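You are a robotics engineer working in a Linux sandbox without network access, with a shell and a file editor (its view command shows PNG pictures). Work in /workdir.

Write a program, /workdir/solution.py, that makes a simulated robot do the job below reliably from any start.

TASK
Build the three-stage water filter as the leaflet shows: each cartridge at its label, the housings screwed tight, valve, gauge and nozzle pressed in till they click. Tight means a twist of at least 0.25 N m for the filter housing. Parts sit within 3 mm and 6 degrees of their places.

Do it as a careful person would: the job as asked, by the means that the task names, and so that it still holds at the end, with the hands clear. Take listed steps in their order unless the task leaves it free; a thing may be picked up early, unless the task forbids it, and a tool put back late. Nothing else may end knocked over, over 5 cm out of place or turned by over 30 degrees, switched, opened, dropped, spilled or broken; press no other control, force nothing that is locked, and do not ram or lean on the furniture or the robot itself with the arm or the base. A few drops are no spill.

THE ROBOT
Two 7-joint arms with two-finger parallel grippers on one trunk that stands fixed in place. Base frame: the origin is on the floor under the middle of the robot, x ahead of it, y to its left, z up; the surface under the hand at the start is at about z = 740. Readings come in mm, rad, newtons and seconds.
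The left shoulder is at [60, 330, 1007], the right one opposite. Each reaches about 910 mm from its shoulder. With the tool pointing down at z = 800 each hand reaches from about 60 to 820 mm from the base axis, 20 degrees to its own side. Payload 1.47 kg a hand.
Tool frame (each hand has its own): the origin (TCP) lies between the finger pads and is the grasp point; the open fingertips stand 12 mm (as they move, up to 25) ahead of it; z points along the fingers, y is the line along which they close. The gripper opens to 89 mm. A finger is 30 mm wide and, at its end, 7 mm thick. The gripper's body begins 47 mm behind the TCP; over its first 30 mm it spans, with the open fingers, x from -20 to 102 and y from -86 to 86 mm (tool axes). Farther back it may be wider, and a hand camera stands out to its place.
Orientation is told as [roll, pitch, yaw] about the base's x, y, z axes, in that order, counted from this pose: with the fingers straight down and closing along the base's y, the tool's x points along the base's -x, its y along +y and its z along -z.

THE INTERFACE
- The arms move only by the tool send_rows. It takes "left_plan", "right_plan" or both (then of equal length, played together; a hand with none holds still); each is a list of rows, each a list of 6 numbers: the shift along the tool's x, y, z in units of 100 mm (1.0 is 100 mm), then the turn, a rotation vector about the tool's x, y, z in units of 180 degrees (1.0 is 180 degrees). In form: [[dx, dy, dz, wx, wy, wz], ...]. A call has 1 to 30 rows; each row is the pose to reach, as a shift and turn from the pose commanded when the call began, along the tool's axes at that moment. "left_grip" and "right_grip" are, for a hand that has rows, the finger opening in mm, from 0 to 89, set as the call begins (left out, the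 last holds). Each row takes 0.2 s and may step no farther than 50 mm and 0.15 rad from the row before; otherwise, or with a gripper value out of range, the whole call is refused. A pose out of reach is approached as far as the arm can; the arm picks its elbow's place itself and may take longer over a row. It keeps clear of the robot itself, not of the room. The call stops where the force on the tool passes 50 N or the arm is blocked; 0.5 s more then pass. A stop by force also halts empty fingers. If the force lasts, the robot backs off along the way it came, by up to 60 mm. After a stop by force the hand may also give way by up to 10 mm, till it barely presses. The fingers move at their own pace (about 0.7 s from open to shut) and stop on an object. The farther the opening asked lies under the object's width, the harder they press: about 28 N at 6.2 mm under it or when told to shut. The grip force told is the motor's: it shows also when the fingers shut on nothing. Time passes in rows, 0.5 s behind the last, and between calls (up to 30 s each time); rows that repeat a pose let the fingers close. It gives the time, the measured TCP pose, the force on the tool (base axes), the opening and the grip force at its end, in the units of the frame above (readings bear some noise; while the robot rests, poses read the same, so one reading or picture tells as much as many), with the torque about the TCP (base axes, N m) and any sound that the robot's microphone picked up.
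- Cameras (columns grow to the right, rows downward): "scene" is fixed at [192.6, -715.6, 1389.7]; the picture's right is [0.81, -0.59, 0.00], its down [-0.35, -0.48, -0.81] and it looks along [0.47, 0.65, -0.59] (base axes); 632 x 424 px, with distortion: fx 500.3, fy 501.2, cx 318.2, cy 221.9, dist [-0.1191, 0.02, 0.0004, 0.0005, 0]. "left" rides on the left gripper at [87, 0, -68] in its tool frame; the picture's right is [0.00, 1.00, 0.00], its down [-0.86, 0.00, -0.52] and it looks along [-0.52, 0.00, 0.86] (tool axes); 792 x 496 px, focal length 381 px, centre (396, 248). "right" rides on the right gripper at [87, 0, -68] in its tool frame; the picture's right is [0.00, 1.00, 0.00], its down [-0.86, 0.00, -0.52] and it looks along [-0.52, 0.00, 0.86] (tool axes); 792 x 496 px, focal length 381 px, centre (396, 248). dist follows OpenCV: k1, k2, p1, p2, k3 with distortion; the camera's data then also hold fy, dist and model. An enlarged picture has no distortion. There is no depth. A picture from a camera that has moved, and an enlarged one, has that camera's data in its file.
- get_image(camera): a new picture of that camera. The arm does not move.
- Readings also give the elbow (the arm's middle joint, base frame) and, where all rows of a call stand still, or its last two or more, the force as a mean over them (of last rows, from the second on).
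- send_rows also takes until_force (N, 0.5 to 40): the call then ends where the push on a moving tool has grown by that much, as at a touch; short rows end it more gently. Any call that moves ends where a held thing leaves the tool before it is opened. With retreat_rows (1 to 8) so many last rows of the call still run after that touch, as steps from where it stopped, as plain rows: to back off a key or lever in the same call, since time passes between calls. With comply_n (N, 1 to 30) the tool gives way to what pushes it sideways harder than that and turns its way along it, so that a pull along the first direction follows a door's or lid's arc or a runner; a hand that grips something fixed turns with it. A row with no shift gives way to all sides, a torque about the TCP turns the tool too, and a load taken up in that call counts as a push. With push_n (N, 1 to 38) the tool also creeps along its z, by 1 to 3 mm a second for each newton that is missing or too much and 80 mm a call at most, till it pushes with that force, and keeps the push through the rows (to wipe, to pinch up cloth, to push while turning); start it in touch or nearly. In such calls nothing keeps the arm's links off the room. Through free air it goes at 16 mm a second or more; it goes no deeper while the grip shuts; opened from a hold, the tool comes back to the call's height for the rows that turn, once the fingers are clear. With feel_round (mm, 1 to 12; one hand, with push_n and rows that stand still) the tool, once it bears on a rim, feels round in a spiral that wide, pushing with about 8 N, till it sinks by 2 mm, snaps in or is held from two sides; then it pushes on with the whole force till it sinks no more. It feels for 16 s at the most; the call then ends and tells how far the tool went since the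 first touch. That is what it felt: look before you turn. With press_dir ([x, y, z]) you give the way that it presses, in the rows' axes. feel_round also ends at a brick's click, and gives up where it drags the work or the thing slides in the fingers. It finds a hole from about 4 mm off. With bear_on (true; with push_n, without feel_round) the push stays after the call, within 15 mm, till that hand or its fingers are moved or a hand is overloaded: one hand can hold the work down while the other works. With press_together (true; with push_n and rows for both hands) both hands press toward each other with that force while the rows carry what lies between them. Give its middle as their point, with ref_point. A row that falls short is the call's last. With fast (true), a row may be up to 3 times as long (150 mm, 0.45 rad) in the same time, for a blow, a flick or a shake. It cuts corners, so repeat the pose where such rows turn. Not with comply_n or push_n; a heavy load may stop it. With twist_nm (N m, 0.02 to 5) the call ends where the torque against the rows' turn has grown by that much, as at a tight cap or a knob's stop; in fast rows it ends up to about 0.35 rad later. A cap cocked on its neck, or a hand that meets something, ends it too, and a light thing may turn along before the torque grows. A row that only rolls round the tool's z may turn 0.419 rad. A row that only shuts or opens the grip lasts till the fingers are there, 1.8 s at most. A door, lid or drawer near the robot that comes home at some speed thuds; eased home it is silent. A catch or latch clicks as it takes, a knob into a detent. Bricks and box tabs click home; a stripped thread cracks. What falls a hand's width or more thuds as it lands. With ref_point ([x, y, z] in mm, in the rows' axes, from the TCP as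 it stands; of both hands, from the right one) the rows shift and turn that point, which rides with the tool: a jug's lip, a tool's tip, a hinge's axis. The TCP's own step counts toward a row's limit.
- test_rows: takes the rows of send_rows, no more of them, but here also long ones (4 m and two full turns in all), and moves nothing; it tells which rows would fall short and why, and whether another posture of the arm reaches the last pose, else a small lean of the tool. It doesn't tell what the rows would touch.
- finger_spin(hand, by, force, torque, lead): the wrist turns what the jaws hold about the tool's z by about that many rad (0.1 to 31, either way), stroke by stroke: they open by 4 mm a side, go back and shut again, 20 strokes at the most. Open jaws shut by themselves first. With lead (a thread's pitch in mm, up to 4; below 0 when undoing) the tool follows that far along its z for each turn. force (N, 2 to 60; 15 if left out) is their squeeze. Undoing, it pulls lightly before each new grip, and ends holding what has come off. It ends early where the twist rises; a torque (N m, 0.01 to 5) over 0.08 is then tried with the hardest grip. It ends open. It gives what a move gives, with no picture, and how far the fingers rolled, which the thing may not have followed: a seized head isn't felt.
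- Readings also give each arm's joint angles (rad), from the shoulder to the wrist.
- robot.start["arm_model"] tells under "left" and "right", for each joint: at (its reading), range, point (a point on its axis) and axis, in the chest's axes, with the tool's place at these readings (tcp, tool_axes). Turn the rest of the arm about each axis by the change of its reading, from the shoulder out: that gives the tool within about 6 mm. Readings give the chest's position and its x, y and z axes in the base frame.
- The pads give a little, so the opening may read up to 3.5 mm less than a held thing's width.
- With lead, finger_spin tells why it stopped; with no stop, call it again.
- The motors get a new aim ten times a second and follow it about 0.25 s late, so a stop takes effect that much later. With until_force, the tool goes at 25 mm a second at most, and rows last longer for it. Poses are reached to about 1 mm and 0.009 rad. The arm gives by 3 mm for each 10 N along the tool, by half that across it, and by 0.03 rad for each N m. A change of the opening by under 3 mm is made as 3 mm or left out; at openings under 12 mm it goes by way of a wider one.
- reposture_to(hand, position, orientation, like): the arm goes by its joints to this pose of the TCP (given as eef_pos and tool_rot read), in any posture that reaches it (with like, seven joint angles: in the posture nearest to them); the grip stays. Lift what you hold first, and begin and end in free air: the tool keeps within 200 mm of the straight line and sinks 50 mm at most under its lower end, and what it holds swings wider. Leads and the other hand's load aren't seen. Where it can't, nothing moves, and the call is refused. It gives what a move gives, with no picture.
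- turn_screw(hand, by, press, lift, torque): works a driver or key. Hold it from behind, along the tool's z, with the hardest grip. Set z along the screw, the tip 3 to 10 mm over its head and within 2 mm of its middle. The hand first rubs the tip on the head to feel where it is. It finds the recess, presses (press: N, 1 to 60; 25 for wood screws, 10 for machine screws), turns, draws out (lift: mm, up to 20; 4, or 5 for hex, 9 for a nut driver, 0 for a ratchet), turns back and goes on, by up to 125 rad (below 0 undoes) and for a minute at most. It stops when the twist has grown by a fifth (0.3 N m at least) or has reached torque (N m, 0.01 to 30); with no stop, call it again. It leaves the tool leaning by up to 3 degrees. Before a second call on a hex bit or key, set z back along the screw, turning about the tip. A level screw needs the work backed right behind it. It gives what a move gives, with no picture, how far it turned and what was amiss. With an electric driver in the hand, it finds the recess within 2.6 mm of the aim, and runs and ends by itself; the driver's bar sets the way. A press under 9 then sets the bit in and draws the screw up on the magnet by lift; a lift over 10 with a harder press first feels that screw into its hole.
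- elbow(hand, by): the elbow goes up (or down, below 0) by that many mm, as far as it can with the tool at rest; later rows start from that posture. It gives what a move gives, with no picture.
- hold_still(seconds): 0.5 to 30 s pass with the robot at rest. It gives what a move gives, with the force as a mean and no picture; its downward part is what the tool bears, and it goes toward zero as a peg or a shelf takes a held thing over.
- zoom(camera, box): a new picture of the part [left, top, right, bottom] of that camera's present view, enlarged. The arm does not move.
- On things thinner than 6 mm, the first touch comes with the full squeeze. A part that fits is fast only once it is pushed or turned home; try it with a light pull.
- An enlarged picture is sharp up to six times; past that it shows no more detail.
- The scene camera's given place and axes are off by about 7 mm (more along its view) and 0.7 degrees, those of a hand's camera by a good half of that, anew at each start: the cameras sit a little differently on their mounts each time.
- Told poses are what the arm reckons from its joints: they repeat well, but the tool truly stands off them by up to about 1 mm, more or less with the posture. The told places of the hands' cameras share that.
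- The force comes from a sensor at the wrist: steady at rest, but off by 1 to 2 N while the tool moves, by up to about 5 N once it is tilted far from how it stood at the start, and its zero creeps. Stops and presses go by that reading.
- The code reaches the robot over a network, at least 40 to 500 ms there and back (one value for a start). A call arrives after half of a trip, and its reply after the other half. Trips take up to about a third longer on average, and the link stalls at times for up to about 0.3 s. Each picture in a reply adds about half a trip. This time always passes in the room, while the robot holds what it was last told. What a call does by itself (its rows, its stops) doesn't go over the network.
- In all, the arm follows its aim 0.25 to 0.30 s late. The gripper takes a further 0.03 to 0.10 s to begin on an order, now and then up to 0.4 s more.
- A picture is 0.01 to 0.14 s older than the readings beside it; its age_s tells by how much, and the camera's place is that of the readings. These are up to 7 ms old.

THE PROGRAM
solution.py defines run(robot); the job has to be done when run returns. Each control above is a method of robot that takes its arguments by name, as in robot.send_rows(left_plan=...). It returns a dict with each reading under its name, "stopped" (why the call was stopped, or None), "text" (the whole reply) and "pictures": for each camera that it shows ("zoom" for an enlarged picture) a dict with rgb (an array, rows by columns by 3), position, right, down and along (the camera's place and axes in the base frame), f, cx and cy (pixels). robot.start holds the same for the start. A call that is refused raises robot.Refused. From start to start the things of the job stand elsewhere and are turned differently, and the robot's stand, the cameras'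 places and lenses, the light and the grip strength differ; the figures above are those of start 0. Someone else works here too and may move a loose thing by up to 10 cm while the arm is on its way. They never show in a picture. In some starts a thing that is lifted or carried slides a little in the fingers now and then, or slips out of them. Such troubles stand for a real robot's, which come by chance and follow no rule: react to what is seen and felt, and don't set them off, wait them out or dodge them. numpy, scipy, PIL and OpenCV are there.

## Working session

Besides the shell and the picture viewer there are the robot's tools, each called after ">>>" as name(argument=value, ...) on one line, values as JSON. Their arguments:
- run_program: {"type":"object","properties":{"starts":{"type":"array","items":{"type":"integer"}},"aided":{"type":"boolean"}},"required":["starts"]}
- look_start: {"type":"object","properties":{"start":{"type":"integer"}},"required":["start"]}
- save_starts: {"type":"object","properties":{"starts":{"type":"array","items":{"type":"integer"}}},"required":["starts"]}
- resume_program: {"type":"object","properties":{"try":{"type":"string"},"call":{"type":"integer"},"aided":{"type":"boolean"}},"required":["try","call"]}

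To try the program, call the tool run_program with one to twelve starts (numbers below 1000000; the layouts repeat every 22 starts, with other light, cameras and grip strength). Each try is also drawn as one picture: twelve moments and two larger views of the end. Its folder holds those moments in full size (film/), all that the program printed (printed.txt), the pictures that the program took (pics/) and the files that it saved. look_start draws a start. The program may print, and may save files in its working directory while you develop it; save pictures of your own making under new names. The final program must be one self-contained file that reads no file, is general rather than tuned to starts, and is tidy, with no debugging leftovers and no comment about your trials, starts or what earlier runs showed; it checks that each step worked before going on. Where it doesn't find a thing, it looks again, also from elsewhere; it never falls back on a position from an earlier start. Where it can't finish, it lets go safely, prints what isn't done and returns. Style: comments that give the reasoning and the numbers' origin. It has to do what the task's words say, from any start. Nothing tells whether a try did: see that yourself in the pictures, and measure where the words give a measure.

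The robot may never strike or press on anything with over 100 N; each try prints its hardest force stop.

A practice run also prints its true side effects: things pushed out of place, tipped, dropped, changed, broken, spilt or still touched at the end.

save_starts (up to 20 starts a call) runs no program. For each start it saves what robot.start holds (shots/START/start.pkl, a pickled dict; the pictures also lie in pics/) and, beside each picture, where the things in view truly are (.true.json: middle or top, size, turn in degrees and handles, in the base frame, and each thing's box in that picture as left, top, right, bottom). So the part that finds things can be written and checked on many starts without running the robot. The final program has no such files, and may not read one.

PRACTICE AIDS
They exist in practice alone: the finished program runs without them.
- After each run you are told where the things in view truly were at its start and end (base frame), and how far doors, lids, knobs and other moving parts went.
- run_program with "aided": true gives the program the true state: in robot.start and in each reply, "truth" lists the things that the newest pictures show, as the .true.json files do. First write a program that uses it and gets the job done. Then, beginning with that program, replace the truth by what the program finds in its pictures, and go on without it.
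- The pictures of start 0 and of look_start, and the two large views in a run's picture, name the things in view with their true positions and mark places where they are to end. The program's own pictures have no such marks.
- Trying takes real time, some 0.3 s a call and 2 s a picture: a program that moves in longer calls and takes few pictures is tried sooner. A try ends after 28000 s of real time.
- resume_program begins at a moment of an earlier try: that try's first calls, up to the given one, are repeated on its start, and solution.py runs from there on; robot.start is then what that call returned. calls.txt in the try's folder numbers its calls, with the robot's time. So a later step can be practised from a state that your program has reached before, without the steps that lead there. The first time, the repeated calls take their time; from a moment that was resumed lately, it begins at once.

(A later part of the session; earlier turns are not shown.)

```bash
cd /workdir; cat src/p5*.py; sed -n 1,150p src/p6*.py
```

```text
# ---------------------------------------------------------------------------
# Moving.
# ---------------------------------------------------------------------------

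GIVE = (0.3, 0.8)  # mm by which the arm yields to each newton, from stiff postures to soft ones
STRIDE = np.array([1, 1, 1, 1, 0.7, 0.7, 0.4])  # stages of a swing for each radian that a joint goes


class Trouble(Exception):
    """A step went otherwise than planned; maybe a thing was lost. The job looks again and tries anew."""

    def __init__(self, reason, lost=None):
        super().__init__(reason)
        self.lost = lost


class Mishap(Trouble):
    """Chance has upset a step, so the way in which it was done is not to blame."""


class Refusal(Trouble):
    """A move was not begun, as there is no way for it."""


class Shortfall(Trouble):
    """The goal of a move lay out of the arm's reach."""


class Overload(Trouble):
    """The robot has stopped at its limit of 50 N."""


def raised(where, height):
    return shift(z=height) @ where


def apart(a, b):
    return np.linalg.norm(a[:3, 3] - b[:3, 3])


def twisted(a, b):
    return np.linalg.norm(rotation_vector(inverse(a) @ b))


def partway(a, b, share):
    way = inverse(a) @ b
    return a @ shift(*share * way[:3, 3]) @ turn(*share * rotation_vector(way))


def told_angles(tool):
    """The roll, pitch and yaw of a tool pose. With the fingers level they are not unique, but any will do."""
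    with warnings.catch_warnings():
        warnings.simplefilter("ignore")
        return Rotation.from_matrix(tool[:3, :3] @ TOOL_DOWN).as_euler("xyz").tolist()


class Arm:
    """One arm, with its latest readings and what it holds."""

    def __init__(self, robot, name):
        self.robot, self.name = robot, name
        start = robot.start
        chest = pose(Rotation.from_matrix(np.transpose(start["chest axes"])).as_matrix(), start["chest position"])
        self.chain = Chain(start["arm_model"][name], chest)
        self.side = self.chain.side
        self.mounting = np.eye(4)          # how the camera truly sits, against how it is told to
        self.load, self.held = None, None  # the thing in the fingers, and its pose in the tool frame
        self.clicks = 0
        self.shunned = []                  # tool poses at which the present step has gone wrong
        self.read(start)
        self.aim = self.pose               # the commanded pose, from which rows are counted

    def read(self, reply):
        def reading(name):
            return np.array(reply[f"{self.name}_{name}"], float)

        self.pose = pose(Rotation.from_euler("xyz", reading("tool_rot")).as_matrix() @ TOOL_DOWN, reading("eef_pos"))
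        self.joints, self.force = reading("joint angles"), reading("wrist_force")
        self.opening = float(reading("grip_width"))
        if self.load:
            self.load.pose = self.pose @ self.held

    def call(self, control, aim, **arguments):
        """Calls a control that should leave the tool commanded to `aim`. Says why it stopped, if it did."""
        try:
            reply = getattr(self.robot, control)(**arguments)
        except self.robot.Refused as refusal:
            raise Refusal(f"a move was refused ({refusal})") from None
        self.read(reply)
        self.clicks += bool(re.search("heard.*(snap|click)", reply["text"]))
        stopped = reply["stopped"] or ""
        short = aim is not None and "out of reach" in reply["text"] and apart(self.pose, aim) > 2
        if aim is not None and "on the row's line" in stopped and apart(self.aim, aim) > 0.1:
            way = (aim - self.aim)[:3, 3]
            aim = partway(self.aim, aim, (self.pose - self.aim)[:3, 3] @ way / (way @ way))
        elif aim is None or stopped or short:
            aim = self.pose
        self.aim = aim
        if self.load and ("left the tool" in stopped or self.opening < 2):
            thing, self.load = self.load, None
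            raise Mishap(f"the {thing.kind.name} left the fingers", thing)
        if "passed its limit" in stopped:
            raise Overload(f"the {self.name} hand has met something")
        if "blocked" in stopped:
            raise Trouble(f"the {self.name} arm is blocked")
        if short:
            raise Shortfall(f"the {self.name} arm falls short of its goal")
        return stopped

    def follow(self, poses, grip=None, **options):
        """Goes through some poses, one row each."""
        steps = [inverse(self.aim) @ p for p in poses]
        options[self.name + "_plan"] = [[*(s[:3, 3] / 100).tolist(), *(rotation_vector(s) / math.pi).tolist()] for s in steps]
        if grip is not None:
            options[self.name + "_grip"] = float(grip)
        return self.call("send_rows", None if "push_n" in options else poses[-1], **options)

    def line(self, target, step=25.0, angle=0.12, **options):
        """Goes straight to a pose, by no more than a step and an angle in each row (a row takes 0.2 s)."""
        start, stopped = self.aim, ""
        count = math.ceil(max(apart(start, target) / step, twisted(start, target) / angle) - 0.02)
        for first in range(0, count, 30):
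            stopped = stopped or self.follow([partway(start, target, (i + 1) / count)
                                              for i in range(first, min(first + 30, count))], **options)
        return stopped

    def ascend(self, height, step=25.0):
        """Goes straight up, or as far up as the arm reaches."""
        with contextlib.suppress(Shortfall):
            self.line(raised(self.aim, height), step)

    def settle(self, target):
        """Goes to a pose in free air. Friction in the joints leaves up to 0.8 mm; more is taken up."""
        self.line(target, 10)
        if apart(self.pose, target) > 0.9:
            self.aim = partway(self.aim, self.pose, 0.7)
            self.line(target)

    def touch(self, target, force, step=1.2):
        """Goes straight toward a pose till it is held up, and says whether it was. A stop comes
        0.25 s late, in which rows of 1.2 mm add 5 N. As the force reads off while the arm moves,
        a stop counts only if it comes twice at the same place."""
        for again in range(6):
            before = self.pose
            if not self.line(target, step, until_force=force):
                return again > 0 and apart(self.pose, before) < 0.8
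            if again and apart(self.pose, before) < 0.8:
                break
        return True

    def press(self, most, depth):
        """Presses straight down, 4 N more at a time, till there is a click, the force is `most` or
        the tool has sunk by `depth`; then eases off. Under load the arm gives sideways too, which
        would cock a part in its hole. So each step aims off by the give that the readings show."""
        straight, idle, clicks, push = self.pose, self.force[2], self.clicks, 0
        for _ in range(25):
            if self.clicks > clicks or push > most - 1 or straight[2, 3] - self.pose[2, 3] > depth:
                break
            more = min(4, most - push)
            ahead = 1 + more / max(push, 6)
            give, tip = (self.pose - self.aim)[:3, 3], rotation_vector(self.pose @ inverse(self.aim))
            aim = pose((turn(*-ahead * tip[:2]) @ straight)[:3, :3], straight[:3, 3] - ahead * give)
            aim[2, 3] = self.aim[2, 3] - more * np.clip(give[2] / max(push, 1), *GIVE)
            try:
                self.follow([aim])
            except Overload:  # when a catch lets go, the loaded arm springs ahead
                break
            push = self.force[2] - idle
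        self.line(raised(straight, self.pose[2, 3] - straight[2, 3]))

    def grip(self, opening):
        self.follow([self.aim], np.clip(opening, 0, WIDEST))

    def swing(self, joints):
        """Goes by the joints to a posture, in stages so short that the arm keeps to the planned way."""
        for stage in np.linspace(self.joints, joints, 2 + int(np.abs((joints - self.joints) * STRIDE).max()))[1:]:
            tool = self.chain.forward(stage)[0][0]
            try:
                self.call("reposture_to", tool, hand=self.name, position=tool[:3, 3].tolist(), like=stage.tolist(),
                          orientation=told_angles(tool))
            except Refusal:  # it wants more room than was planned; rows can trace the same way
                for step in self.chain.forward(np.linspace(self.joints, stage, 6)[1:])[0]:
                    self.line(step)

    def picture(self):
        return View(self.robot.get_image(camera=self.name)["pictures"][self.name], self)


# ---------------------------------------------------------------------------
# Planning: where the arms have room, how a thing can be gripped, and the ways
# between two postures.
# ---------------------------------------------------------------------------

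AMPLE = 20.0       # the room kept on the way; more is not measured
OVER_TABLE = 1.5   # left under the fingertips; the tool stands off its reading by up to 1 mm
FOREARM, UPPER_ARM = 62.0, 88.0  # radii; the upper arm's takes in its crook and the bulge of its joints
HOVER = 70.0       # from this far above its grip the hand's camera sees a thing whole
CRUISE = TABLE + 105  # no loose thing reaches up to here, wherever it may have been moved
UPRIGHT_REACH = 715.0  # how far from the shoulder, on the level, a hand gets with its fingers straight down
CHEAP, DEAREST = 3.2, 9.0  # a move that costs more than the first strains the arm or passes close by things
SLIM = 19.0        # the thickness of valve and nozzle
REGRIP = 0.6       # what one more grip costs, as it is one more chance to lose a part
LEANS = [rad(sign * angle) for angle in (15, 30, 40, 50, 60, 75, 90) for sign in (1, -1)] + [0.0]
ROUND = [turn(z=rad(angle)) for angle in range(0, 360, 15)]

Grip = collections.namedtuple("Grip", "cost tool held width swing", defaults=[0])
Stance = collections.namedtuple("Stance", "cost arm tool joints opening back")
Move = collections.namedtuple("Move", "cost thing grip pick put")


@functools.lru_cache(None)
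def probe(opening):
    """Points on the hand, and how far each has to stay from things: more where they are sparse."""
    parts = [(solid, 4, 1.5) if isinstance(solid, Block) else (solid, 8, 3.5) for solid in fingers(opening)]
    parts += [(solid, 12, 7.0) for solid in PALM]
    skins = [solid.skin(step) for solid, step, _ in parts]
    return np.vstack(skins), np.concatenate([[need] * len(skin) for skin, (_, _, need) in zip(skins, parts)])


def body(arm, tools, joints, opening, load=None):
    """Points on the hand, its load and the arm in some postures, and the room that each needs."""
    points, needs = probe(round(opening))
    if load is not None:
        points, needs = np.vstack([points, load]), np.concatenate([needs, np.ones(len(load))])
    tools = np.reshape(tools, (-1, 4, 4))
    hand = points @ tools[:, :3, :3].transpose(0, 2, 1) + tools[:, None, :3, 3]
    _, links, _ = arm.chain.forward(joints)
    upper_arm = np.linspace(links[:, 1], links[:, 3], 11, axis=1)[:, 5:]  # its first half is not over the table
    forearm = np.linspace(links[:, 3], links[:, 4], 9, axis=1)
    return np.hstack([hand, upper_arm, forearm]), np.concatenate([needs, [UPPER_ARM] * 6, [FOREARM] * 9])


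def between(local, grow=0.0):
    """Of points in the frame of the pads' centre, those that lie between the pads."""
    x, _, z = local.T
    return local[(np.abs(x) < PAD + grow) & (z < PAD + grow) & (z > PAD - 44)]


def lowered(pads, skin, height):
    """Centres the pads on what lies between them, their lowest corner no lower than `height`.
    Returns their pose and the points of the skin in its frame."""
    for _ in range(2):
        across = between(apply(inverse(pads), skin))[:, 1]
        across = across if len(across) else np.zeros(1)
        pads = pads @ shift(y=(across.min() + across.max()) / 2)
        corner = pads[2, 3] - np.abs(pads[2, :3]) @ (PAD, np.ptp(across) / 2 + 11, PAD)
        pads = raised(pads, max(0, height - corner))
    return pads, apply(inverse(pads), skin)


def grip_at(cost, pads, width, where):
    tool = pads @ shift(z=PAD - fingertip(width))
    return Grip(cost, tool, inverse(tool) @ where, width)


def rod_grips(thing):
    """The ways to grip a part across its axis, so that it can be fitted."""
    kind = thing.kind
    upright = abs(thing.pose[2, 2]) > 0.85
    ends = [thing.pose]
    if kind.reversible and not upright:
        ends.append(thing.pose @ shift(z=2 * kind.middle[2]) @ turn(x=math.pi))
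    for where in ends:
        skin = apply(where, kind.skin)
        level = math.atan2(where[2, 1], where[2, 0])
        spins = ([(0, spin) for spin in ROUND] if upright else
                 [(0.6 * abs(roll), turn(z=level + half + rad(12 * roll))) for half in (0, math.pi) for roll in (0, 1, -1)])
        for (penalty, spin), lean, (rank, height) in itertools.product(spins, LEANS, enumerate(kind.holds)):
            wanted = where @ shift(z=height) @ spin @ pose(TOOL_DOWN) @ turn(y=lean)
            if wanted[2, 2] > 0.05:
                continue
            pads, local = lowered(wanted, skin, TABLE + OVER_TABLE)
            if np.abs((inverse(pads) @ wanted)[::2, 3]).max() < PAD - 3:
                grip = grip_at(0.3 * rank + penalty, pads, min(np.ptp(between(local)[:, 1]), WIDEST), where)
                if kind is NOZZLE and grip.width > SLIM + 0.5:  # a finger on its spout would tip it
                    continue
                # The camera should see the part's lower end from the side, to aim it at its place.
                sight = np.linalg.norm(np.cross(unit(grip.held[:3, 3] - CAMERA[:3, 3]), grip.held[:3, 2]))
                yield grip._replace(cost=grip.cost + ramp(sight, 0.5, 0.2))


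def level_grips(thing):
    """Pads that close about level on a thing: in every direction and lean, at every place."""
    skin = apply(thing.pose, thing.kind.fine)
    top, middle = skin[:, 2].max(), thing.middle
    heights = [TABLE + OVER_TABLE] if top < TABLE + 21 else [top - 10, min(top - 18, middle[2] - 8) if top < TABLE + 60 else top - 25]
    for yaw, lean, roll in itertools.product(ROUND, (0, 15, -15, 30, -30, 45, -45, -60), (0, 8, -8)):
        attitude = yaw @ pose(TOOL_DOWN) @ turn(y=-rad(lean)) @ turn(x=rad(roll))
        aside = (skin - middle) @ yaw[:3, 0]
        for place, height in itertools.product(spread(aside.min() - 10, aside.max() + 10, 3 + thing.kind.radius / 15), heights):
            near = skin[np.abs(aside - place) < 26]
            pads = shift(*(middle + place * yaw[:3, 0])[:2], height + PAD) @ attitude
            yield (0.03 * abs(roll) + 0.02 * abs(place), *lowered(pads, near, height))


def swung(thing, angle):
    """A thing's pose after a turn about the vertical through the middle of its axis."""
    hub = apply(thing.pose, (0, 0, thing.kind.middle[2]))
    return shift(*hub) @ turn(z=angle) @ shift(*-hub) @ thing.pose


def at_rest(thing):
    """The pose into which a thing settles on the table, with its axis upright or level."""
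    axis = thing.pose[:3, 2]
    settled = unit(axis * ((0, 0, 1) if abs(axis[2]) > 0.7 else (1, 1, 0)))
    where = shift(*thing.middle) @ turn(*np.cross(axis, settled)) @ shift(*-thing.middle) @ thing.pose
    return raised(where, TABLE - apply(where, thing.kind.fine)[:, 2].min())


def loose_grips(thing):
    """Any firm grip, to get a thing out of a corner. It is firm if both pads bear with their faces,
    not their edges, at places that lie opposite within the angle of friction; and it is sure if
    that stays so when the pads are some millimetres off. Pads that close aslant on the middle of
    a slim lying part will do as well, as they swing it into their own direction."""
    slim = thing.kind in (TUBE, VALVE, NOZZLE) and abs(thing.pose[2, 2]) < 0.3
    hub = apply(thing.pose, (0, 0, thing.kind.middle[2]))
    for cost, pads, local in level_grips(thing):
        touched = between(local, -3)
        least, width, outer, most = (np.ptp(between(local, grow)[:, 1]) if len(between(local, grow)) else 0 for grow in (-5, -3, 1.5, 3))
        if not width or not 7 < outer < WIDEST - 7:
            continue
        a, b = (touched[side * touched[:, 1] > (side * touched[:, 1]).max() - 0.7][:, ::2] for side in (-1, 1))
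        offset = np.maximum(0, np.maximum(a.min(0) - b.max(0), b.min(0) - a.max(0)))
        swing = wrap(2 * (math.atan2(*pads[1::-1, 1]) + math.pi / 2 - math.atan2(*thing.pose[1::-1, 2]))) / 2
        if outer < width + 1.5 and np.linalg.norm(offset) < 0.2 * width:
            yield grip_at(cost + 0.5 + ramp(width, 50, 75) + 2 * ramp(most - least, 1, 8), pads, width, thing.pose)
        elif slim and abs(swing) < rad(62) and np.linalg.norm((hub - pads[:3, 3])[:2]) < 12:
            x, y, z = apply(inverse(pads), hub)
            grip = grip_at(cost + 0.6 + abs(swing) + 4 * abs(pads[2, 1]) + 2 * ramp(max(abs(x), z), PAD - 4, PAD + 1),
                           pads, SLIM, shift(*-y * pads[:2, 1]) @ swung(thing, swing))
            yield grip._replace(width=outer, swing=swing)


def raking_tools(thing, direction):
    """Poses of a shut hand that can draw a part in some direction: its fingertips come down behind the
    part, or else till 4 mm over its back. The less they reach down its side, the more it costs."""
```

```bash
cd /workdir; sed -n 150,400p src/p6*.py
```

```text
    part, or else till 4 mm over its back. The less they reach down its side, the more it costs."""
    skin, points = thing.skin, probe(0)[0]
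    foot, top = max(skin[:, 2].min(), TABLE) + 3, skin[:, 2].max()
    heights = np.arange(foot, top + 6, 2)
    for yaw, lean, spin in itertools.product(ROUND[::2], (0, 20, 40, 60), ROUND[::6]):
        attitude = yaw @ pose(TOOL_DOWN) @ turn(y=rad(lean)) @ spin
        tips = apply(attitude, points[points[:, 2] > 5][::2])
        end = tips[tips[:, 2] < tips[:, 2].min() + 2]
        corner = np.array([*end[:, :2].mean(0), end[:, 2].min()])
        rear = ((thing.middle - skin) @ direction).max() + np.ptp(end @ direction) / 2 + 5
        for behind in (-rear / 2, 0, rear / 2, rear):
            spots = (thing.middle - behind * direction) * (1, 1, 0) + heights[:, None] * UP - corner
            blocked = np.flatnonzero(thing.distance(tips + spots[:, None]).min(1) < 4)
            lowest = blocked.max(initial=-1) + 1
            if lowest < len(heights) and (behind > 0 or heights[lowest] > top - 1):
                yield ramp(top - heights[lowest], 8, -4) if behind > 0 else 1, shift(*spots[lowest]) @ attitude


def ring_attitude(side, half=0.0, lean=0):
    """The tool's attitude for closing along one of a ring's radii."""
    return turn(z=math.atan2(side[1], side[0]) + math.pi / 2 + half) @ pose(TOOL_DOWN) @ turn(y=rad(lean))


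def ring_tool(tip, side, attitude, opening):
    """The tool with the end of its outer pad at `tip`, and its lowest corner at that height.
    A leaning finger meets the ring only with the part of its end that is near that corner."""
    slope = attitude[2, 0]
    corner = -math.copysign(PAD, slope)
    bearing = corner * (1 - min(1, 3 / max(abs(slope) * 2 * PAD, 1e-6)))
    tool = shift(*tip - opening / 2 * side) @ attitude @ shift(-bearing, 0, -fingertip(opening))
    return raised(tool, (bearing - corner) * slope)


def ring_grips(thing, sides, floor):
    """Grips on a ring's wall, which leave it round. The fingertips stand 3 mm over its underside,
    or over the `floor` inside it; they feel their way from there."""
    for (cost, side), half, lean in itertools.product(sides, (0, math.pi), (0, 8, -8, 16, -16, 24, -24)):
        centre = thing.pose[:3, 3].copy()
        centre[2] = 3 + max(centre[2] - RING_RADIUS * side @ thing.pose[:3, 2], floor)
        tool = ring_tool(centre + (RING_RADIUS * abs(thing.pose[2, 2]) + 5.6) * side, side, ring_attitude(side, half, lean), 20)
        level = shift(*thing.pose[:2, 3], centre[2] - 3)
        yield Grip(cost + abs(lean) / 8, tool, inverse(tool) @ level, 6)


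class Room:
    """The things on the table as obstacles, and what the arms can do among them."""

    def __init__(self, arms, things, cruise=CRUISE):
        self.arms, self.things, self.cruise = arms, things, cruise

    def gaps(self, points, needs, without):
        """For each posture, by how much it keeps off the things, and how low it reaches."""
        gaps = np.full(points.shape[:2], AMPLE)
        needs = np.broadcast_to(needs, gaps.shape)
        under = points[..., 2] - needs
        for thing in self.things:
            if thing is not without:
                near = under < thing.skin[:, 2].max() + AMPLE
                near[near] = np.linalg.norm(points[near] - thing.middle, axis=1) < thing.kind.radius + needs[near] + AMPLE
                if near.any():
                    gaps[near] = np.minimum(gaps[near], thing.distance(points[near]) - needs[near])
        return gaps.min(1), under.min(1)

    @staticmethod
    def reachable(arm, tools, rise, spare=0.0):
        """For the tool poses that an arm reaches, also `rise` higher and `spare` farther out: the strain,
        index and posture."""
        tools = np.reshape(tools, (-1, 4, 4))
        joints, good = arm.chain.solve(tools)
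        strain = np.zeros(len(tools))
        if good.any():
            beyond = raised(tools[good], rise)
            beyond[:, :2, 3] += spare * unit(beyond[:, :2, 3] - arm.chain.shoulder[:2])
            higher, fine = arm.chain.solve(beyond, joints[good])
            ease = np.minimum(arm.chain.ease(joints[good]), arm.chain.ease(higher))
            down = -tools[good, 2, 2]
            strain[good] = (ramp(ease, 0.2, LEAST_EASE) + 0.15 * np.abs(joints[good, 4]) + 0.1 * np.abs(joints[good, 2])
                            + 0.5 * ramp(np.abs(joints[good, 6]), 2.6, 3) + 0.4 * (1 - down) + ramp(down, 0.5, 0))
            good[good] = fine
        for bad in arm.shunned:
            strain += (ramp(np.linalg.norm(tools[:, :3, 3] - bad[:3, 3], axis=1), 40, 15)
                       * ramp(Rotation.from_matrix(tools[:, :3, :3] @ bad[:3, :3].T).magnitude(), 0.7, 0.2))
        return [(strain[i], i, joints[i]) for i in np.flatnonzero(good)]

    def stance(self, cost, arm, tool, joints, thing, where, width):
        """An arm with its fingers open round a thing in some pose, if they have room for that and a way
        out: straight up, or first back along the fingers, which also lets a low hand's camera see it.
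        What the arm holds already does fit its hand, whatever the models say."""
        own = Thing(thing.kind, where)
        for play, penalty in ((14, 0), (7, 0.6)):
            opening = min(width + play, WIDEST)
            points, needs = body(arm, tool, joints, opening)
            (gap,), (lowest,) = self.gaps(points, needs, thing)
            for back in ((0, 45) if tool[2, 2] < -0.45 else (45, 0)) if gap > 0 and lowest > TABLE - 1 else ():
                way = [-back * share * tool[:3, 2] for share in (0, 0.33, 0.67, 1) if back or not share]
                moved = points + np.array(way + [way[-1] + height * UP for height in (12, 24, 36, 48)])[:, None]
                close = (own.distance(moved) - needs).min(1)
                loose = thing.kind is RING or close.min() > (min(0, close[0] - 1) if thing is arm.load else 0)
                # Farther up only the leaflet can be in the way, as it overhangs.
                higher = moved[-1] + np.arange(24, 220, 24)[:, None, None] * UP
                if loose and all(self.gaps(some, needs, thing)[0].min() > least for some, least in ((moved, 0), (higher, 4))):
                    return Stance(cost + penalty + 0.8 * ramp(gap, 6, 0), arm, tool, joints, opening, back)
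        return None

    def put(self, arm, thing, grip, goals, rise):
        """The easiest stance for setting a thing down in one of some poses, each with its cost."""
        tools = [where @ inverse(grip.held) for _, where in goals]
        best = None
        for cost, i, joints in sorted(((strain + goals[i][0], i, joints) for strain, i, joints in self.reachable(arm, tools, rise)),
                                      key=lambda entry: entry[0]):
            if best and best.cost <= cost:
                break
            stance = self.stance(cost, arm, tools[i], joints, thing, goals[i][1], grip.width)
            if stance and (not best or stance.cost < best.cost):
                best = stance
        return best

    def free(self, thing, poses):
        """Whether a thing can pass through some poses and at most graze the others."""
        return self.gaps(np.array([apply(where, thing.kind.skin) for where in poses]), 0, thing)[0].min() > -2.5

    def picks(self, grips, spare=0.0):
        """The grips that an arm reaches: their cost so far, the arm, grip and posture, the cheapest first."""
        grips = list(grips)
        return sorted(((grips[i].cost + strain, arm, grips[i], joints) for arm in self.arms if grips
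                       for strain, i, joints in self.reachable(arm, [grip.tool for grip in grips], HOVER, spare)),
                      key=lambda entry: entry[0])

    def pick(self, thing, cost, arm, grip, joints):
        """The stance for a grip, if the fingers have room to close as well, and the thing to swing."""
        stance = self.stance(cost, arm, grip.tool, joints, thing, thing.pose, grip.width)
        if not stance or self.gaps(*body(arm, grip.tool, joints, SLIM if grip.swing else grip.width), thing)[0][0] < -1.5:
            return None
        swings = [swung(thing, share * grip.swing) for share in (0.33, 0.67, 1)]
        return stance if not grip.swing or self.free(thing, swings) else None

    def first_pick(self, thing, picks):
        return next(filter(None, (self.pick(thing, *pick) for pick in picks)), None)

    def move(self, thing, picks, goals, rise=HOVER, limit=DEAREST):
        """The cheapest way to take a thing to one of some poses, if there is one under `limit`."""
        best, puts = None, {}
        for cost, arm, grip, joints in picks:
            if cost + 0.1 > limit:
                break
            pick = self.pick(thing, cost, arm, grip, joints)
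            if pick and pick.cost < limit:
                # Grips that hold the thing's axis alike fare much alike at the goal, so poor ones are worked out only once.
                key = arm, *np.round(grip.held[:3, 2], 2), *np.round(grip.held[:3, 3])
                if key not in puts or puts[key] and pick.cost + puts[key].cost < limit:
                    puts[key] = self.put(arm, thing, grip, goals, rise)
                if puts[key] and pick.cost + puts[key].cost < limit:
                    limit = pick.cost + puts[key].cost
                    best = Move(limit, thing, grip, pick, puts[key])
        return best

    def ways_out(self, thing):
        """Level shifts that take a part toward the open table and past the others, each with its cost."""
        for spin in ROUND[::2]:
            ways = []
            for length in range(15, 91, 15):
                moved = Thing(thing.kind, shift(*length * spin[:3, 0] + 2 * UP) @ thing.pose)
                if not self.free(thing, [moved.pose]):
                    break
                (gap,), _ = self.gaps(apply(at_rest(moved), thing.kind.skin)[None], 0, thing)
                ways.append((2 * ramp(gap, AMPLE, -AMPLE) + abs(length - 60) / 60 + spin[0, 0] / 3, length * spin[:3, 0]))
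            yield from sorted(ways, key=lambda entry: entry[0])[:1]

    def rake(self, thing):
        """The stance in which the shut fingertips best bear on a part to move it out of a corner, and the shift to make."""
        options = [(cost + slight, tool, way) for cost, way in sorted(self.ways_out(thing), key=lambda entry: entry[0])[:5]
                   for slight, tool in raking_tools(thing, unit(way))]
        reached = [(options[i][0] + strain, arm, *options[i][1:], joints) for arm in self.arms if options
                   for strain, i, joints in self.reachable(arm, [tool for _, tool, _ in options], HOVER)]
        for cost, arm, tool, way, joints in sorted(reached, key=lambda entry: entry[0]):
            stance = self.stance(cost, arm, tool, joints, thing, thing.pose, 0)
            if stance:
                tools = [shift(*share * way - UP) @ tool for share in (0.25, 0.5, 0.75, 1)]
                postures, good = arm.chain.solve(tools, joints)
                if good.all() and self.gaps(*body(arm, tools, postures, 0), thing)[0].min() > 0:
                    return stance._replace(opening=0), way
        return None, None

    def without(self, thing, *added):
        return Room(self.arms, [other for other in self.things if other is not thing] + list(added))

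    def clearance(self, arm, tools, joints):
        """For an arm as it is now, with its load, in some postures: the room round it, and its
        height over the cruising level."""
        load = apply(arm.held, arm.load.kind.skin) if arm.load else None
        gaps, lowest = self.gaps(*body(arm, tools, joints, arm.opening, load), arm.load)
        return np.array([gaps, np.minimum(lowest - self.cruise, AMPLE)])

    def clear_above(self, arm, tool, joints):
        """The lowest pose straight above this one that has ample room, or else has most, and its posture."""
        tools = np.array([raised(tool, height) for height in range(0, 241, 15)])
        postures, good = arm.chain.solve(tools, joints)
        room = self.clearance(arm, tools, postures)
        good &= room[0] > min(room[0, 0], 0) - 3
        good[0] = True
        worth = (1, 0.1) @ np.minimum(room, AMPLE - 1)
        best = np.where(np.logical_and.accumulate(good), worth, -np.inf).argmax()
        return tools[best], postures[best]

    def straight(self, arm, tool, joints):
        """Whether a pose is so near, and the way there so free, that the tool can go straight."""
        if np.abs(joints - arm.joints).max() > 0.5 or apart(arm.pose, tool) > 120:
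            return False
        postures = np.linspace(arm.joints, joints, 8)
        gaps = self.clearance(arm, [partway(arm.pose, tool, share) for share in np.linspace(0, 1, 8)], postures)[0]
        return gaps.min() > min(gaps[0], gaps[-1], 6) - 1

    def route(self, arm, goal):
        """Postures that lead from the arm's own to `goal`, with room all along the straight lines
        between their joint angles: the shortest way over some stops that lie higher or nearer."""
        ends = np.array([arm.joints, goal])
        seeds = np.repeat([*ends, ends.mean(0)], 10, 0)
        tools = arm.chain.forward(seeds)[0]
        inward = unit((arm.chain.shoulder - tools[:, :3, 3]) * (1, 1, 0))
        for tool, way, (up, back) in zip(tools, inward, itertools.cycle(itertools.product((25, 60, 120, 220, 330), (0, 140)))):
            tool[:3, 3] += up * UP + back * way
        stops, good = arm.chain.solve(tools, seeds)
        stops = np.vstack([ends, stops[good], arm.chain.solve(parking(arm))[0]])
        least = np.minimum(self.clearance(arm, arm.chain.forward(ends)[0], ends).min(1) - 4, (AMPLE - 5, 0))
        lengths = np.linalg.norm((stops[:, None] - stops) * (1, 1, 0.7, 1, 0.4, 0.4, 0.15), axis=2)

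        def passable(a, b):
            postures = np.linspace(stops[a], stops[b], int(lengths[a, b] / 0.04) + 3)
            return all((self.clearance(arm, arm.chain.forward(some)[0], some).min(1) > least).all()
                       for some in (postures[::4], postures))

        heap, done = [(0, 0, [0])], set()
        while heap:
            _, length, path = heapq.heappop(heap)
            here = path[-1]
            if here in done or here and not passable(path[-2], here):
                continue
            if here == 1:
                return stops[path[1:]]
            done.add(here)
            for onward in set(range(len(stops))) - done:
                longer = length + lengths[here, onward] + 0.1
                heapq.heappush(heap, (longer + lengths[onward, 1], longer, path + [onward]))
        raise Refusal(f"the {arm.name} arm has no free way to its goal")


def parking(arm):
    """Beside the robot's chest: out of the other arm's way and sight, and above the leaflet."""
    return shift(*PARKED * (1, arm.side, 1)) @ turn(z=math.pi) @ pose(TOOL_DOWN)
```

```bash
cd /workdir; sed -n 1,340p src/p7*.py
```

```text
# ---------------------------------------------------------------------------
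# Keeping track of the things, and getting about among them.
# ---------------------------------------------------------------------------

# What there is to find. Those things come first that hide or hold others.
STOCK = [LEAFLET, *STANDS, *[RING] * 3, *CARTRIDGES.values(), *[HOUSING] * 3, VALVE, GAUGE, NOZZLE, *[TUBE] * 3]
IN_REACH = (150, -1050), (1150, 1050)
OVER_LEAFLET = 1020.0  # the leaflet is the tallest thing; its top stands at 1004
SURE, DOUBTFUL = 0.2, 0.12  # things have a merit of 0.25 to 0.7 where they are, and near 0 elsewhere


def viewpoint(eye, yaw, lean):
    """The tool pose that puts its camera at `eye`. At a lean of 31 degrees that looks straight down."""
    attitude = turn(z=rad(yaw)) @ pose(TOOL_DOWN) @ turn(y=rad(lean))
    return shift(*eye) @ attitude @ shift(*-CAMERA[:3, 3])


def backed(stance):
    return stance.tool @ shift(z=-stance.back)


class Bench:
    """The table with what is known to be on it, and the two arms."""

    def __init__(self, robot):
        self.arms = [Arm(robot, "left"), Arm(robot, "right")]
        self.things = []
        self.room = Room(self.arms, self.things, OVER_LEAFLET)
        self.manifold = self.table = None
        self.slid = {kind: np.zeros(3) for kind in STANDS}  # how far the hands have moved these
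        self.refuted = []  # things that have turned out not to be where they were taken to be
        self.lost = []  # where missing things were last seen
        self.stance = None  # the latest that a hand has made for
        self.asides = itertools.cycle((70, -70, 0))  # each look over the table is from a little elsewhere

    def all_of(self, kind):
        return [thing for thing in self.things if thing.kind is kind]

    def forget(self, thing):
        self.things.remove(thing)
        self.refuted.append(thing)

    def clicks(self):
        return sum(arm.clicks for arm in self.arms)

    # --- getting about ---

    def go(self, arm, tool, joints=None):
        """Takes an arm to a pose: straight if that is near, else up, across and down."""
        (joints,), _ = arm.chain.solve(tool, joints)
        if not self.room.straight(arm, tool, joints):
            self.rise(arm)
            for stop in self.room.route(arm, self.room.clear_above(arm, tool, joints)[1]):
                arm.swing(stop)
        arm.line(tool)

    def rise(self, arm):
        arm.ascend((self.room.clear_above(arm, arm.aim, arm.joints)[0] - arm.aim)[2, 3])

    def park(self, *arms):
        for arm in arms:
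            if apart(arm.pose, parking(arm)) > 20:
                self.go(arm, parking(arm))

    def use(self, arm):
        """Only one arm at a time is over the table."""
        self.park(*(other for other in self.arms if other is not arm))

    def hover(self, stance, height=HOVER):
        arm, self.stance = stance.arm, stance
        self.use(arm)
        arm.grip(stance.opening)
        self.go(arm, raised(backed(stance), height), stance.joints)

    def withdraw(self, stance):
        """Lets go of what the hand holds, and leaves it by the planned way."""
        arm = stance.arm
        arm.load = None
        arm.grip(stance.opening)
        if stance.back:
            arm.line(arm.aim @ shift(z=-stance.back), 8)
        arm.ascend(HOVER, 10)

    # --- looking ---

    def pictures_from(self, arm, tools):
        """Pictures from those of some poses that an arm can take safely."""
        views = []
        for tool in tools:
            joints, good = arm.chain.solve(tool)
            if good[0] and (self.room.clearance(arm, tool, joints)[:, 0] > (AMPLE - 5, -5)).all():
                self.use(arm)
                try:
                    self.go(arm, tool)
                except Refusal:
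                    continue
                if not arm.load and arm.opening < WIDEST - 5:
                    arm.grip(WIDEST)
                views.append(arm.picture())
        return views

    def overview(self, aside=0.0):
        """Eight pictures from 460 mm above the table, which show each place in reach at least twice."""
        return [view for arm in self.arms for view in self.pictures_from(arm, [
            viewpoint((x - abs(aside), arm.side * y + aside, 1200), 180, 31)
            for x, y in ((480, 560), (780, 520), (780, 170), (480, 170))])]

    def look_round(self, arm, spot, distance, count):
        """Pictures of a spot, from sides that differ as much as the arm allows."""
        tools = [viewpoint(spot, yaw, lean) @ CAMERA @ shift(z=-distance) @ inverse(CAMERA)
                 for lean in (45, 0, 60, 20) for yaw in range(180, 540, 30)]
        joints, good = arm.chain.solve(tools)
        good &= (self.room.clearance(arm, tools, joints).T > (AMPLE - 5, -5)).all(1)
        tools, chosen = [tool for tool, fine in zip(tools, good) if fine], []
        while tools and len(chosen) < count:
            chosen.append(max(tools, key=lambda tool: min((apart(tool @ CAMERA, other @ CAMERA) for other in chosen), default=0)))
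        return self.pictures_from(arm, sorted(chosen, key=lambda tool: wrap(yaw_of(tool))))

    def look_down(self, spot, distance):
        """A picture from straight over a spot, from the working arm if that gets there."""
        tools = [viewpoint(spot + distance * UP, yaw, 31) for yaw in range(0, 360, 30)]
        for arm in sorted(self.arms, key=lambda arm: arm is not self.working_arm()):
            for i in np.argsort(np.abs(arm.chain.solve(tools)[0] - arm.joints).sum(1)):
                for view in self.pictures_from(arm, [tools[i]]):
                    return view
        raise Trouble("no camera gets over its goal")

    def working_arm(self):
        return max(self.arms, key=lambda arm: apart(arm.pose, parking(arm)))

    def nearest_arm(self, spot):
        return min(self.arms, key=lambda arm: np.linalg.norm(arm.chain.shoulder - spot))

    def survey(self):
        """Finds the manifold, calibrates both cameras on it, and then finds all the rest."""
        for arm in self.arms:
            arm.mounting = np.eye(4)
            arm.ascend(max(0, OVER_LEAFLET + 90 - arm.pose[2, 3]))
        views, self.room.cruise = [], OVER_LEAFLET
        for aside in (0, 70, -70):
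            self.things.clear()
            views = views[-8:] + self.overview(aside)
            self.table = Plan(views, [], *IN_REACH).table()
            for kind in (MANIFOLD, LEAFLET):
                worth, thing = Plan(views, self.things, *IN_REACH).search(kind, self.table)
                self.things += [thing] if worth > DOUBTFUL else []
            if len(self.things) == 2:
                break
        else:
            raise Trouble("the manifold and the leaflet are not to be seen")
        self.manifold, leaflet = self.things
        self.manifold.fitted, self.room.cruise = True, CRUISE
        middle = apply(self.manifold.pose, (0, 0, DECK))
        close = [view for arm in self.arms[::-1] for view in self.look_round(arm, middle + (0, 50 * arm.side, 0), 270, 4)]
        calibrate(self.arms, self.manifold, views + close)
        if merit(self.manifold, close, ()) < SURE:
            raise Trouble("the views of the manifold do not agree")
        self.things.remove(leaflet)  # it is found anew, now that the cameras are known
        self.take_stock(views, *IN_REACH)
        for _ in range(2):
            if self.missing():
                self.take_stock(self.overview(next(self.asides)), *IN_REACH)
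        return close

    def missing(self):
        return list((collections.Counter(STOCK) - collections.Counter(thing.kind for thing in self.things)).elements())

    def take_stock(self, views, low, high, fallen=False):
        """Forgets the things that new pictures show to be gone, and looks for all that are missing.
        A poor match is looked at from nearer by."""
        for thing in list(self.things):
            inside = (low < thing.middle[:2]).all() and (thing.middle[:2] < high).all()
            if inside and not thing.fitted and self.gone(thing, views):
                self.forget(thing)
        for kind in self.missing() if views else ():
            worth, thing = Plan(views, self.things, low, high, self.refuted).search(kind, self.table, fallen)
            if DOUBTFUL / 2 < worth < 1.4 * SURE:
                views = views + self.look_round(self.nearest_arm(thing.middle), thing.middle, 260, 3)
                worth, thing = Plan(views, self.things, low, high, self.refuted).search(kind, self.table, fallen)
            if worth > SURE:
                self.things.append(thing)

    def gone(self, thing, views, doubt=3.0):
        """Whether pictures show that a thing is not where it was. If it is there, its pose is refined."""
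        others = [other for other in self.things if other is not thing]
        some = thing.skin[::len(thing.kind.skin) // 30]
        views = best_views(thing, [view for view in views if view.sees(some, others).mean() > 0.4], others) if views else []
        if not views:
            return False
        guesses = [Thing(thing.kind, thing.pose)]
        if thing.kind is NOZZLE and abs(thing.pose[2, 2]) < 0.3:  # from afar, a shadow may have passed for its thin spout
            guesses.append(Thing(NOZZLE, thing.pose @ turn(z=2 * math.atan2(*thing.pose[2, 1::-1]))))
        for guess in guesses:
            fit(guess, views, others, (doubt, doubt, 0, 0, 0, doubt / max(thing.kind.radius, 40)))
        worth = [merit(guess, views, others) - 0.04 * i for i, guess in enumerate(guesses)]
        if max(worth) < DOUBTFUL:
            return True
        thing.pose = guesses[np.argmax(worth)].pose
        return False

    def search_near(self, spot):
        """Looks for what is missing: round a spot first, and then all over the table."""
        spot = np.array([*spot[:2], TABLE])
        self.take_stock(self.look_round(self.nearest_arm(spot), spot, 360, 4), spot[:2] - 260, spot[:2] + 260, True)
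        if self.missing():
            self.take_stock(self.overview(next(self.asides)), *IN_REACH, True)


# ---------------------------------------------------------------------------
# Handling single things.
# ---------------------------------------------------------------------------

# The way of a fingertip that cocks a ring: its distance from the peg's axis, and its height. It comes
# down beside the ring, slides up the post below it, goes in over the peg, and lets the ring down.
COCKING = [(34, 80), (34, 45), (34, 13), (25, 13.5), (24.6, 15.3), (24.3, 17), (24, 19), (23, 21), (21.5, 22),
           (19.5, 22.7), (19.5, 22.7), (22, 23.5), (25, 25), (28, 26), (31, 28)]
COCKING_OPENING = 66  # the other finger stays clear of the ring


class Hands(Bench):
    """Picking things up and setting them down."""

    def picks(self, thing, anyhow=False):
        """The ways to take a part so that it can be fitted, or else to take a thing anyhow."""
        if thing.kind is not RING:
            return self.room.picks(itertools.chain(rod_grips(thing) if thing.kind not in STANDS else (),
                                                   loose_grips(thing) if anyhow else ()))
        peg, side, spare = self.peg_under(thing), self.raised_side(thing), 0
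        sides = [(0, spin[:3, 0]) for spin in ROUND[::2]] if side is None else [(0, side)]
        if self.needs_cocking(thing):  # best where it overhangs most, and the hand can roll
            sides = [(ramp((peg - thing.middle) @ side, 0.5, 2) + min(self.cocking_ways(thing, side, ring_attitude(side)))[0], side)
                     for _, side in sides]
            spare = RING_RADIUS  # for that the tool goes over the ring's middle
        return self.room.picks(ring_grips(thing, sides, TABLE if peg is None else peg[2]), spare)

    def holder_of(self, ring):
        return next((holder for holder in self.all_of(HOLDER) if holder.distance(ring.middle) < 8), None)

    def riders(self, stand):
        """The parts that lie on a stand or stick in it."""
        return [thing for thing in self.things if thing is not stand
                and (self.holder_of(thing) is stand if thing.kind is RING else stand.distance(thing.skin).min() < -4)]

    def peg_under(self, ring):
        """The top of the holder's post or the manifold's boss that a ring lies on, if any."""
        pegs = [apply(holder.pose, (x, 0, PEG_TOP)) for holder in self.all_of(HOLDER) for x in POSTS]
        pegs += [apply(self.manifold.pose, (x, 0, BOSS_TOP)) for x in BOSSES]
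        return next((peg for peg in pegs if np.linalg.norm(peg - ring.middle) < 22), None)

    def raised_side(self, ring):
        """The side at which a ring stands up, if it does. Round a peg it can lie flat only within 2.1 mm
        of the middle; riding on the peg, it is farther off by 0.8 mm for each degree of its tilt."""
        peg, slope = self.peg_under(ring), -ring.pose[:3, 2] * (1, 1, 0)
        evidence = 30 * slope if peg is None else 45 * slope + (peg - ring.middle) * (1, 1, 0)
        return unit(evidence) if np.linalg.norm(evidence) > 4 else None

    def needs_cocking(self, thing):
        return thing.kind is RING and self.holder_of(thing) and self.raised_side(thing) is None

    def cocking_ways(self, ring, side, attitude):
        """The tool's ways for cocking a ring, each with its cost. Rolled outward, the pad gets under
        the ring's overhang like a ramp; upright, it lifts by friction alone."""
        foot, room = self.peg_under(ring) - PEG_TOP * UP, self.room.without(self.holder_of(ring))
        points, needs = probe(COCKING_OPENING)
        for roll in (20, 10, 0):
            hand = turn(*rad(roll) * np.cross(UP, side)) @ ring_tool(np.zeros(3), side, attitude, COCKING_OPENING)
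            way = [shift(*foot + reach * side + height * UP) @ hand for reach, height in COCKING]
            cramped = room.gaps(np.array([apply(tool, points) for tool in way]), needs, ring)[0].min() < 0
            yield (20 - roll) / 15 + 3 * cramped, way

    def come_to(self, thing, plan):
        """Hovers over a thing, ready to grip it. It or a neighbour may have been moved since they were
        last seen. One picture can mislead in the hand's shadow, so it only calls for a closer look."""
        for _ in range(3):
            move = plan()
            if not move:
                raise Trouble(f"there is no way to move the {thing.kind.name}")
            self.hover(move.pick)
            view, before = move.pick.arm.picture(), thing.pose
            for other in [other for other in self.things if not other.fitted and other.distance(thing.middle) < 150]:
                if self.gone(other, [view]) and not other.doubted:
                    other.doubted = True
                    raise Mishap(f"the {other.kind.name} seems not to be where it was")
            tool = thing.pose @ inverse(before) @ move.pick.tool
            if apart(tool, move.pick.tool) < 3 and twisted(tool, move.pick.tool) < 0.3:
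                return move._replace(pick=move.pick._replace(tool=tool))
        raise Trouble(f"the {thing.kind.name} does not keep still")

    def reach_in(self, stance):
        """Goes from the hover to the grip, stopping at any touch."""
        arm = stance.arm
        arm.line(raised(backed(stance), arm.aim[2, 3] - backed(stance)[2, 3]))
        for tool in (backed(stance), stance.tool) if stance.back else (stance.tool,):
            if arm.touch(tool, 5, 2.5) and apart(arm.pose, tool) > 2.5:
                raise Trouble("the fingers met something on their way")
        arm.settle(stance.tool)

    @staticmethod
    def close_on(arm, thing, held, least, most):
        """Shuts the fingers, which have to stop between two openings. If they miss a wide thing, they go no
        farther than that, or they might hit its neighbours."""
        for opening in (least - 2, 0) if least > 30 else (0,):
            arm.grip(opening)
            if not least < arm.opening < most:
                there = thing.fitted and arm.opening > opening + 1.5
                raise Trouble(f"the fingers did not close on the {thing.kind.name}", None if there else thing)
        arm.load, arm.held = thing, held

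    def grasp(self, thing, plan):
        """Takes hold of a thing as `plan` says, and returns that move."""
        move = self.come_to(thing, plan)
        arm = move.pick.arm
        if thing.kind is RING:
            for attempt in itertools.count():
                if not self.needs_cocking(thing):
                    break
                if attempt == 3:
                    raise Trouble("the seal ring does not come up")
                self.cock(thing, move.pick, 1.2 * attempt)
                move = self.come_to(thing, plan)
                arm = move.pick.arm
            self.reach_in(move.pick)
            # The ring is 4 mm high, so the fingertips have to be right down; yet they must not drag.
            if arm.touch(raised(arm.aim, -7), 2, 0.6):
                arm.follow([raised(arm.aim, 0.5)])
            self.close_on(arm, thing, inverse(arm.pose) @ thing.pose, 2.5, 16)
        else:
            # The pads' give hides up to 3.5 mm, and a part may roll to a narrower side.
            self.reach_in(move.pick)
            self.close_on(arm, thing, move.grip.held, 5 if move.grip.swing else max(5, move.grip.width - 10), move.grip.width + 6)
        return move

    def take(self, thing, plan):
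        """Picks a thing up, and returns the arm."""
        arm = self.grasp(thing, plan).pick.arm
        if arm.touch(raised(arm.aim, 30), 14, 3):
            raise Trouble(f"the {thing.kind.name} is stuck")
        return arm
```

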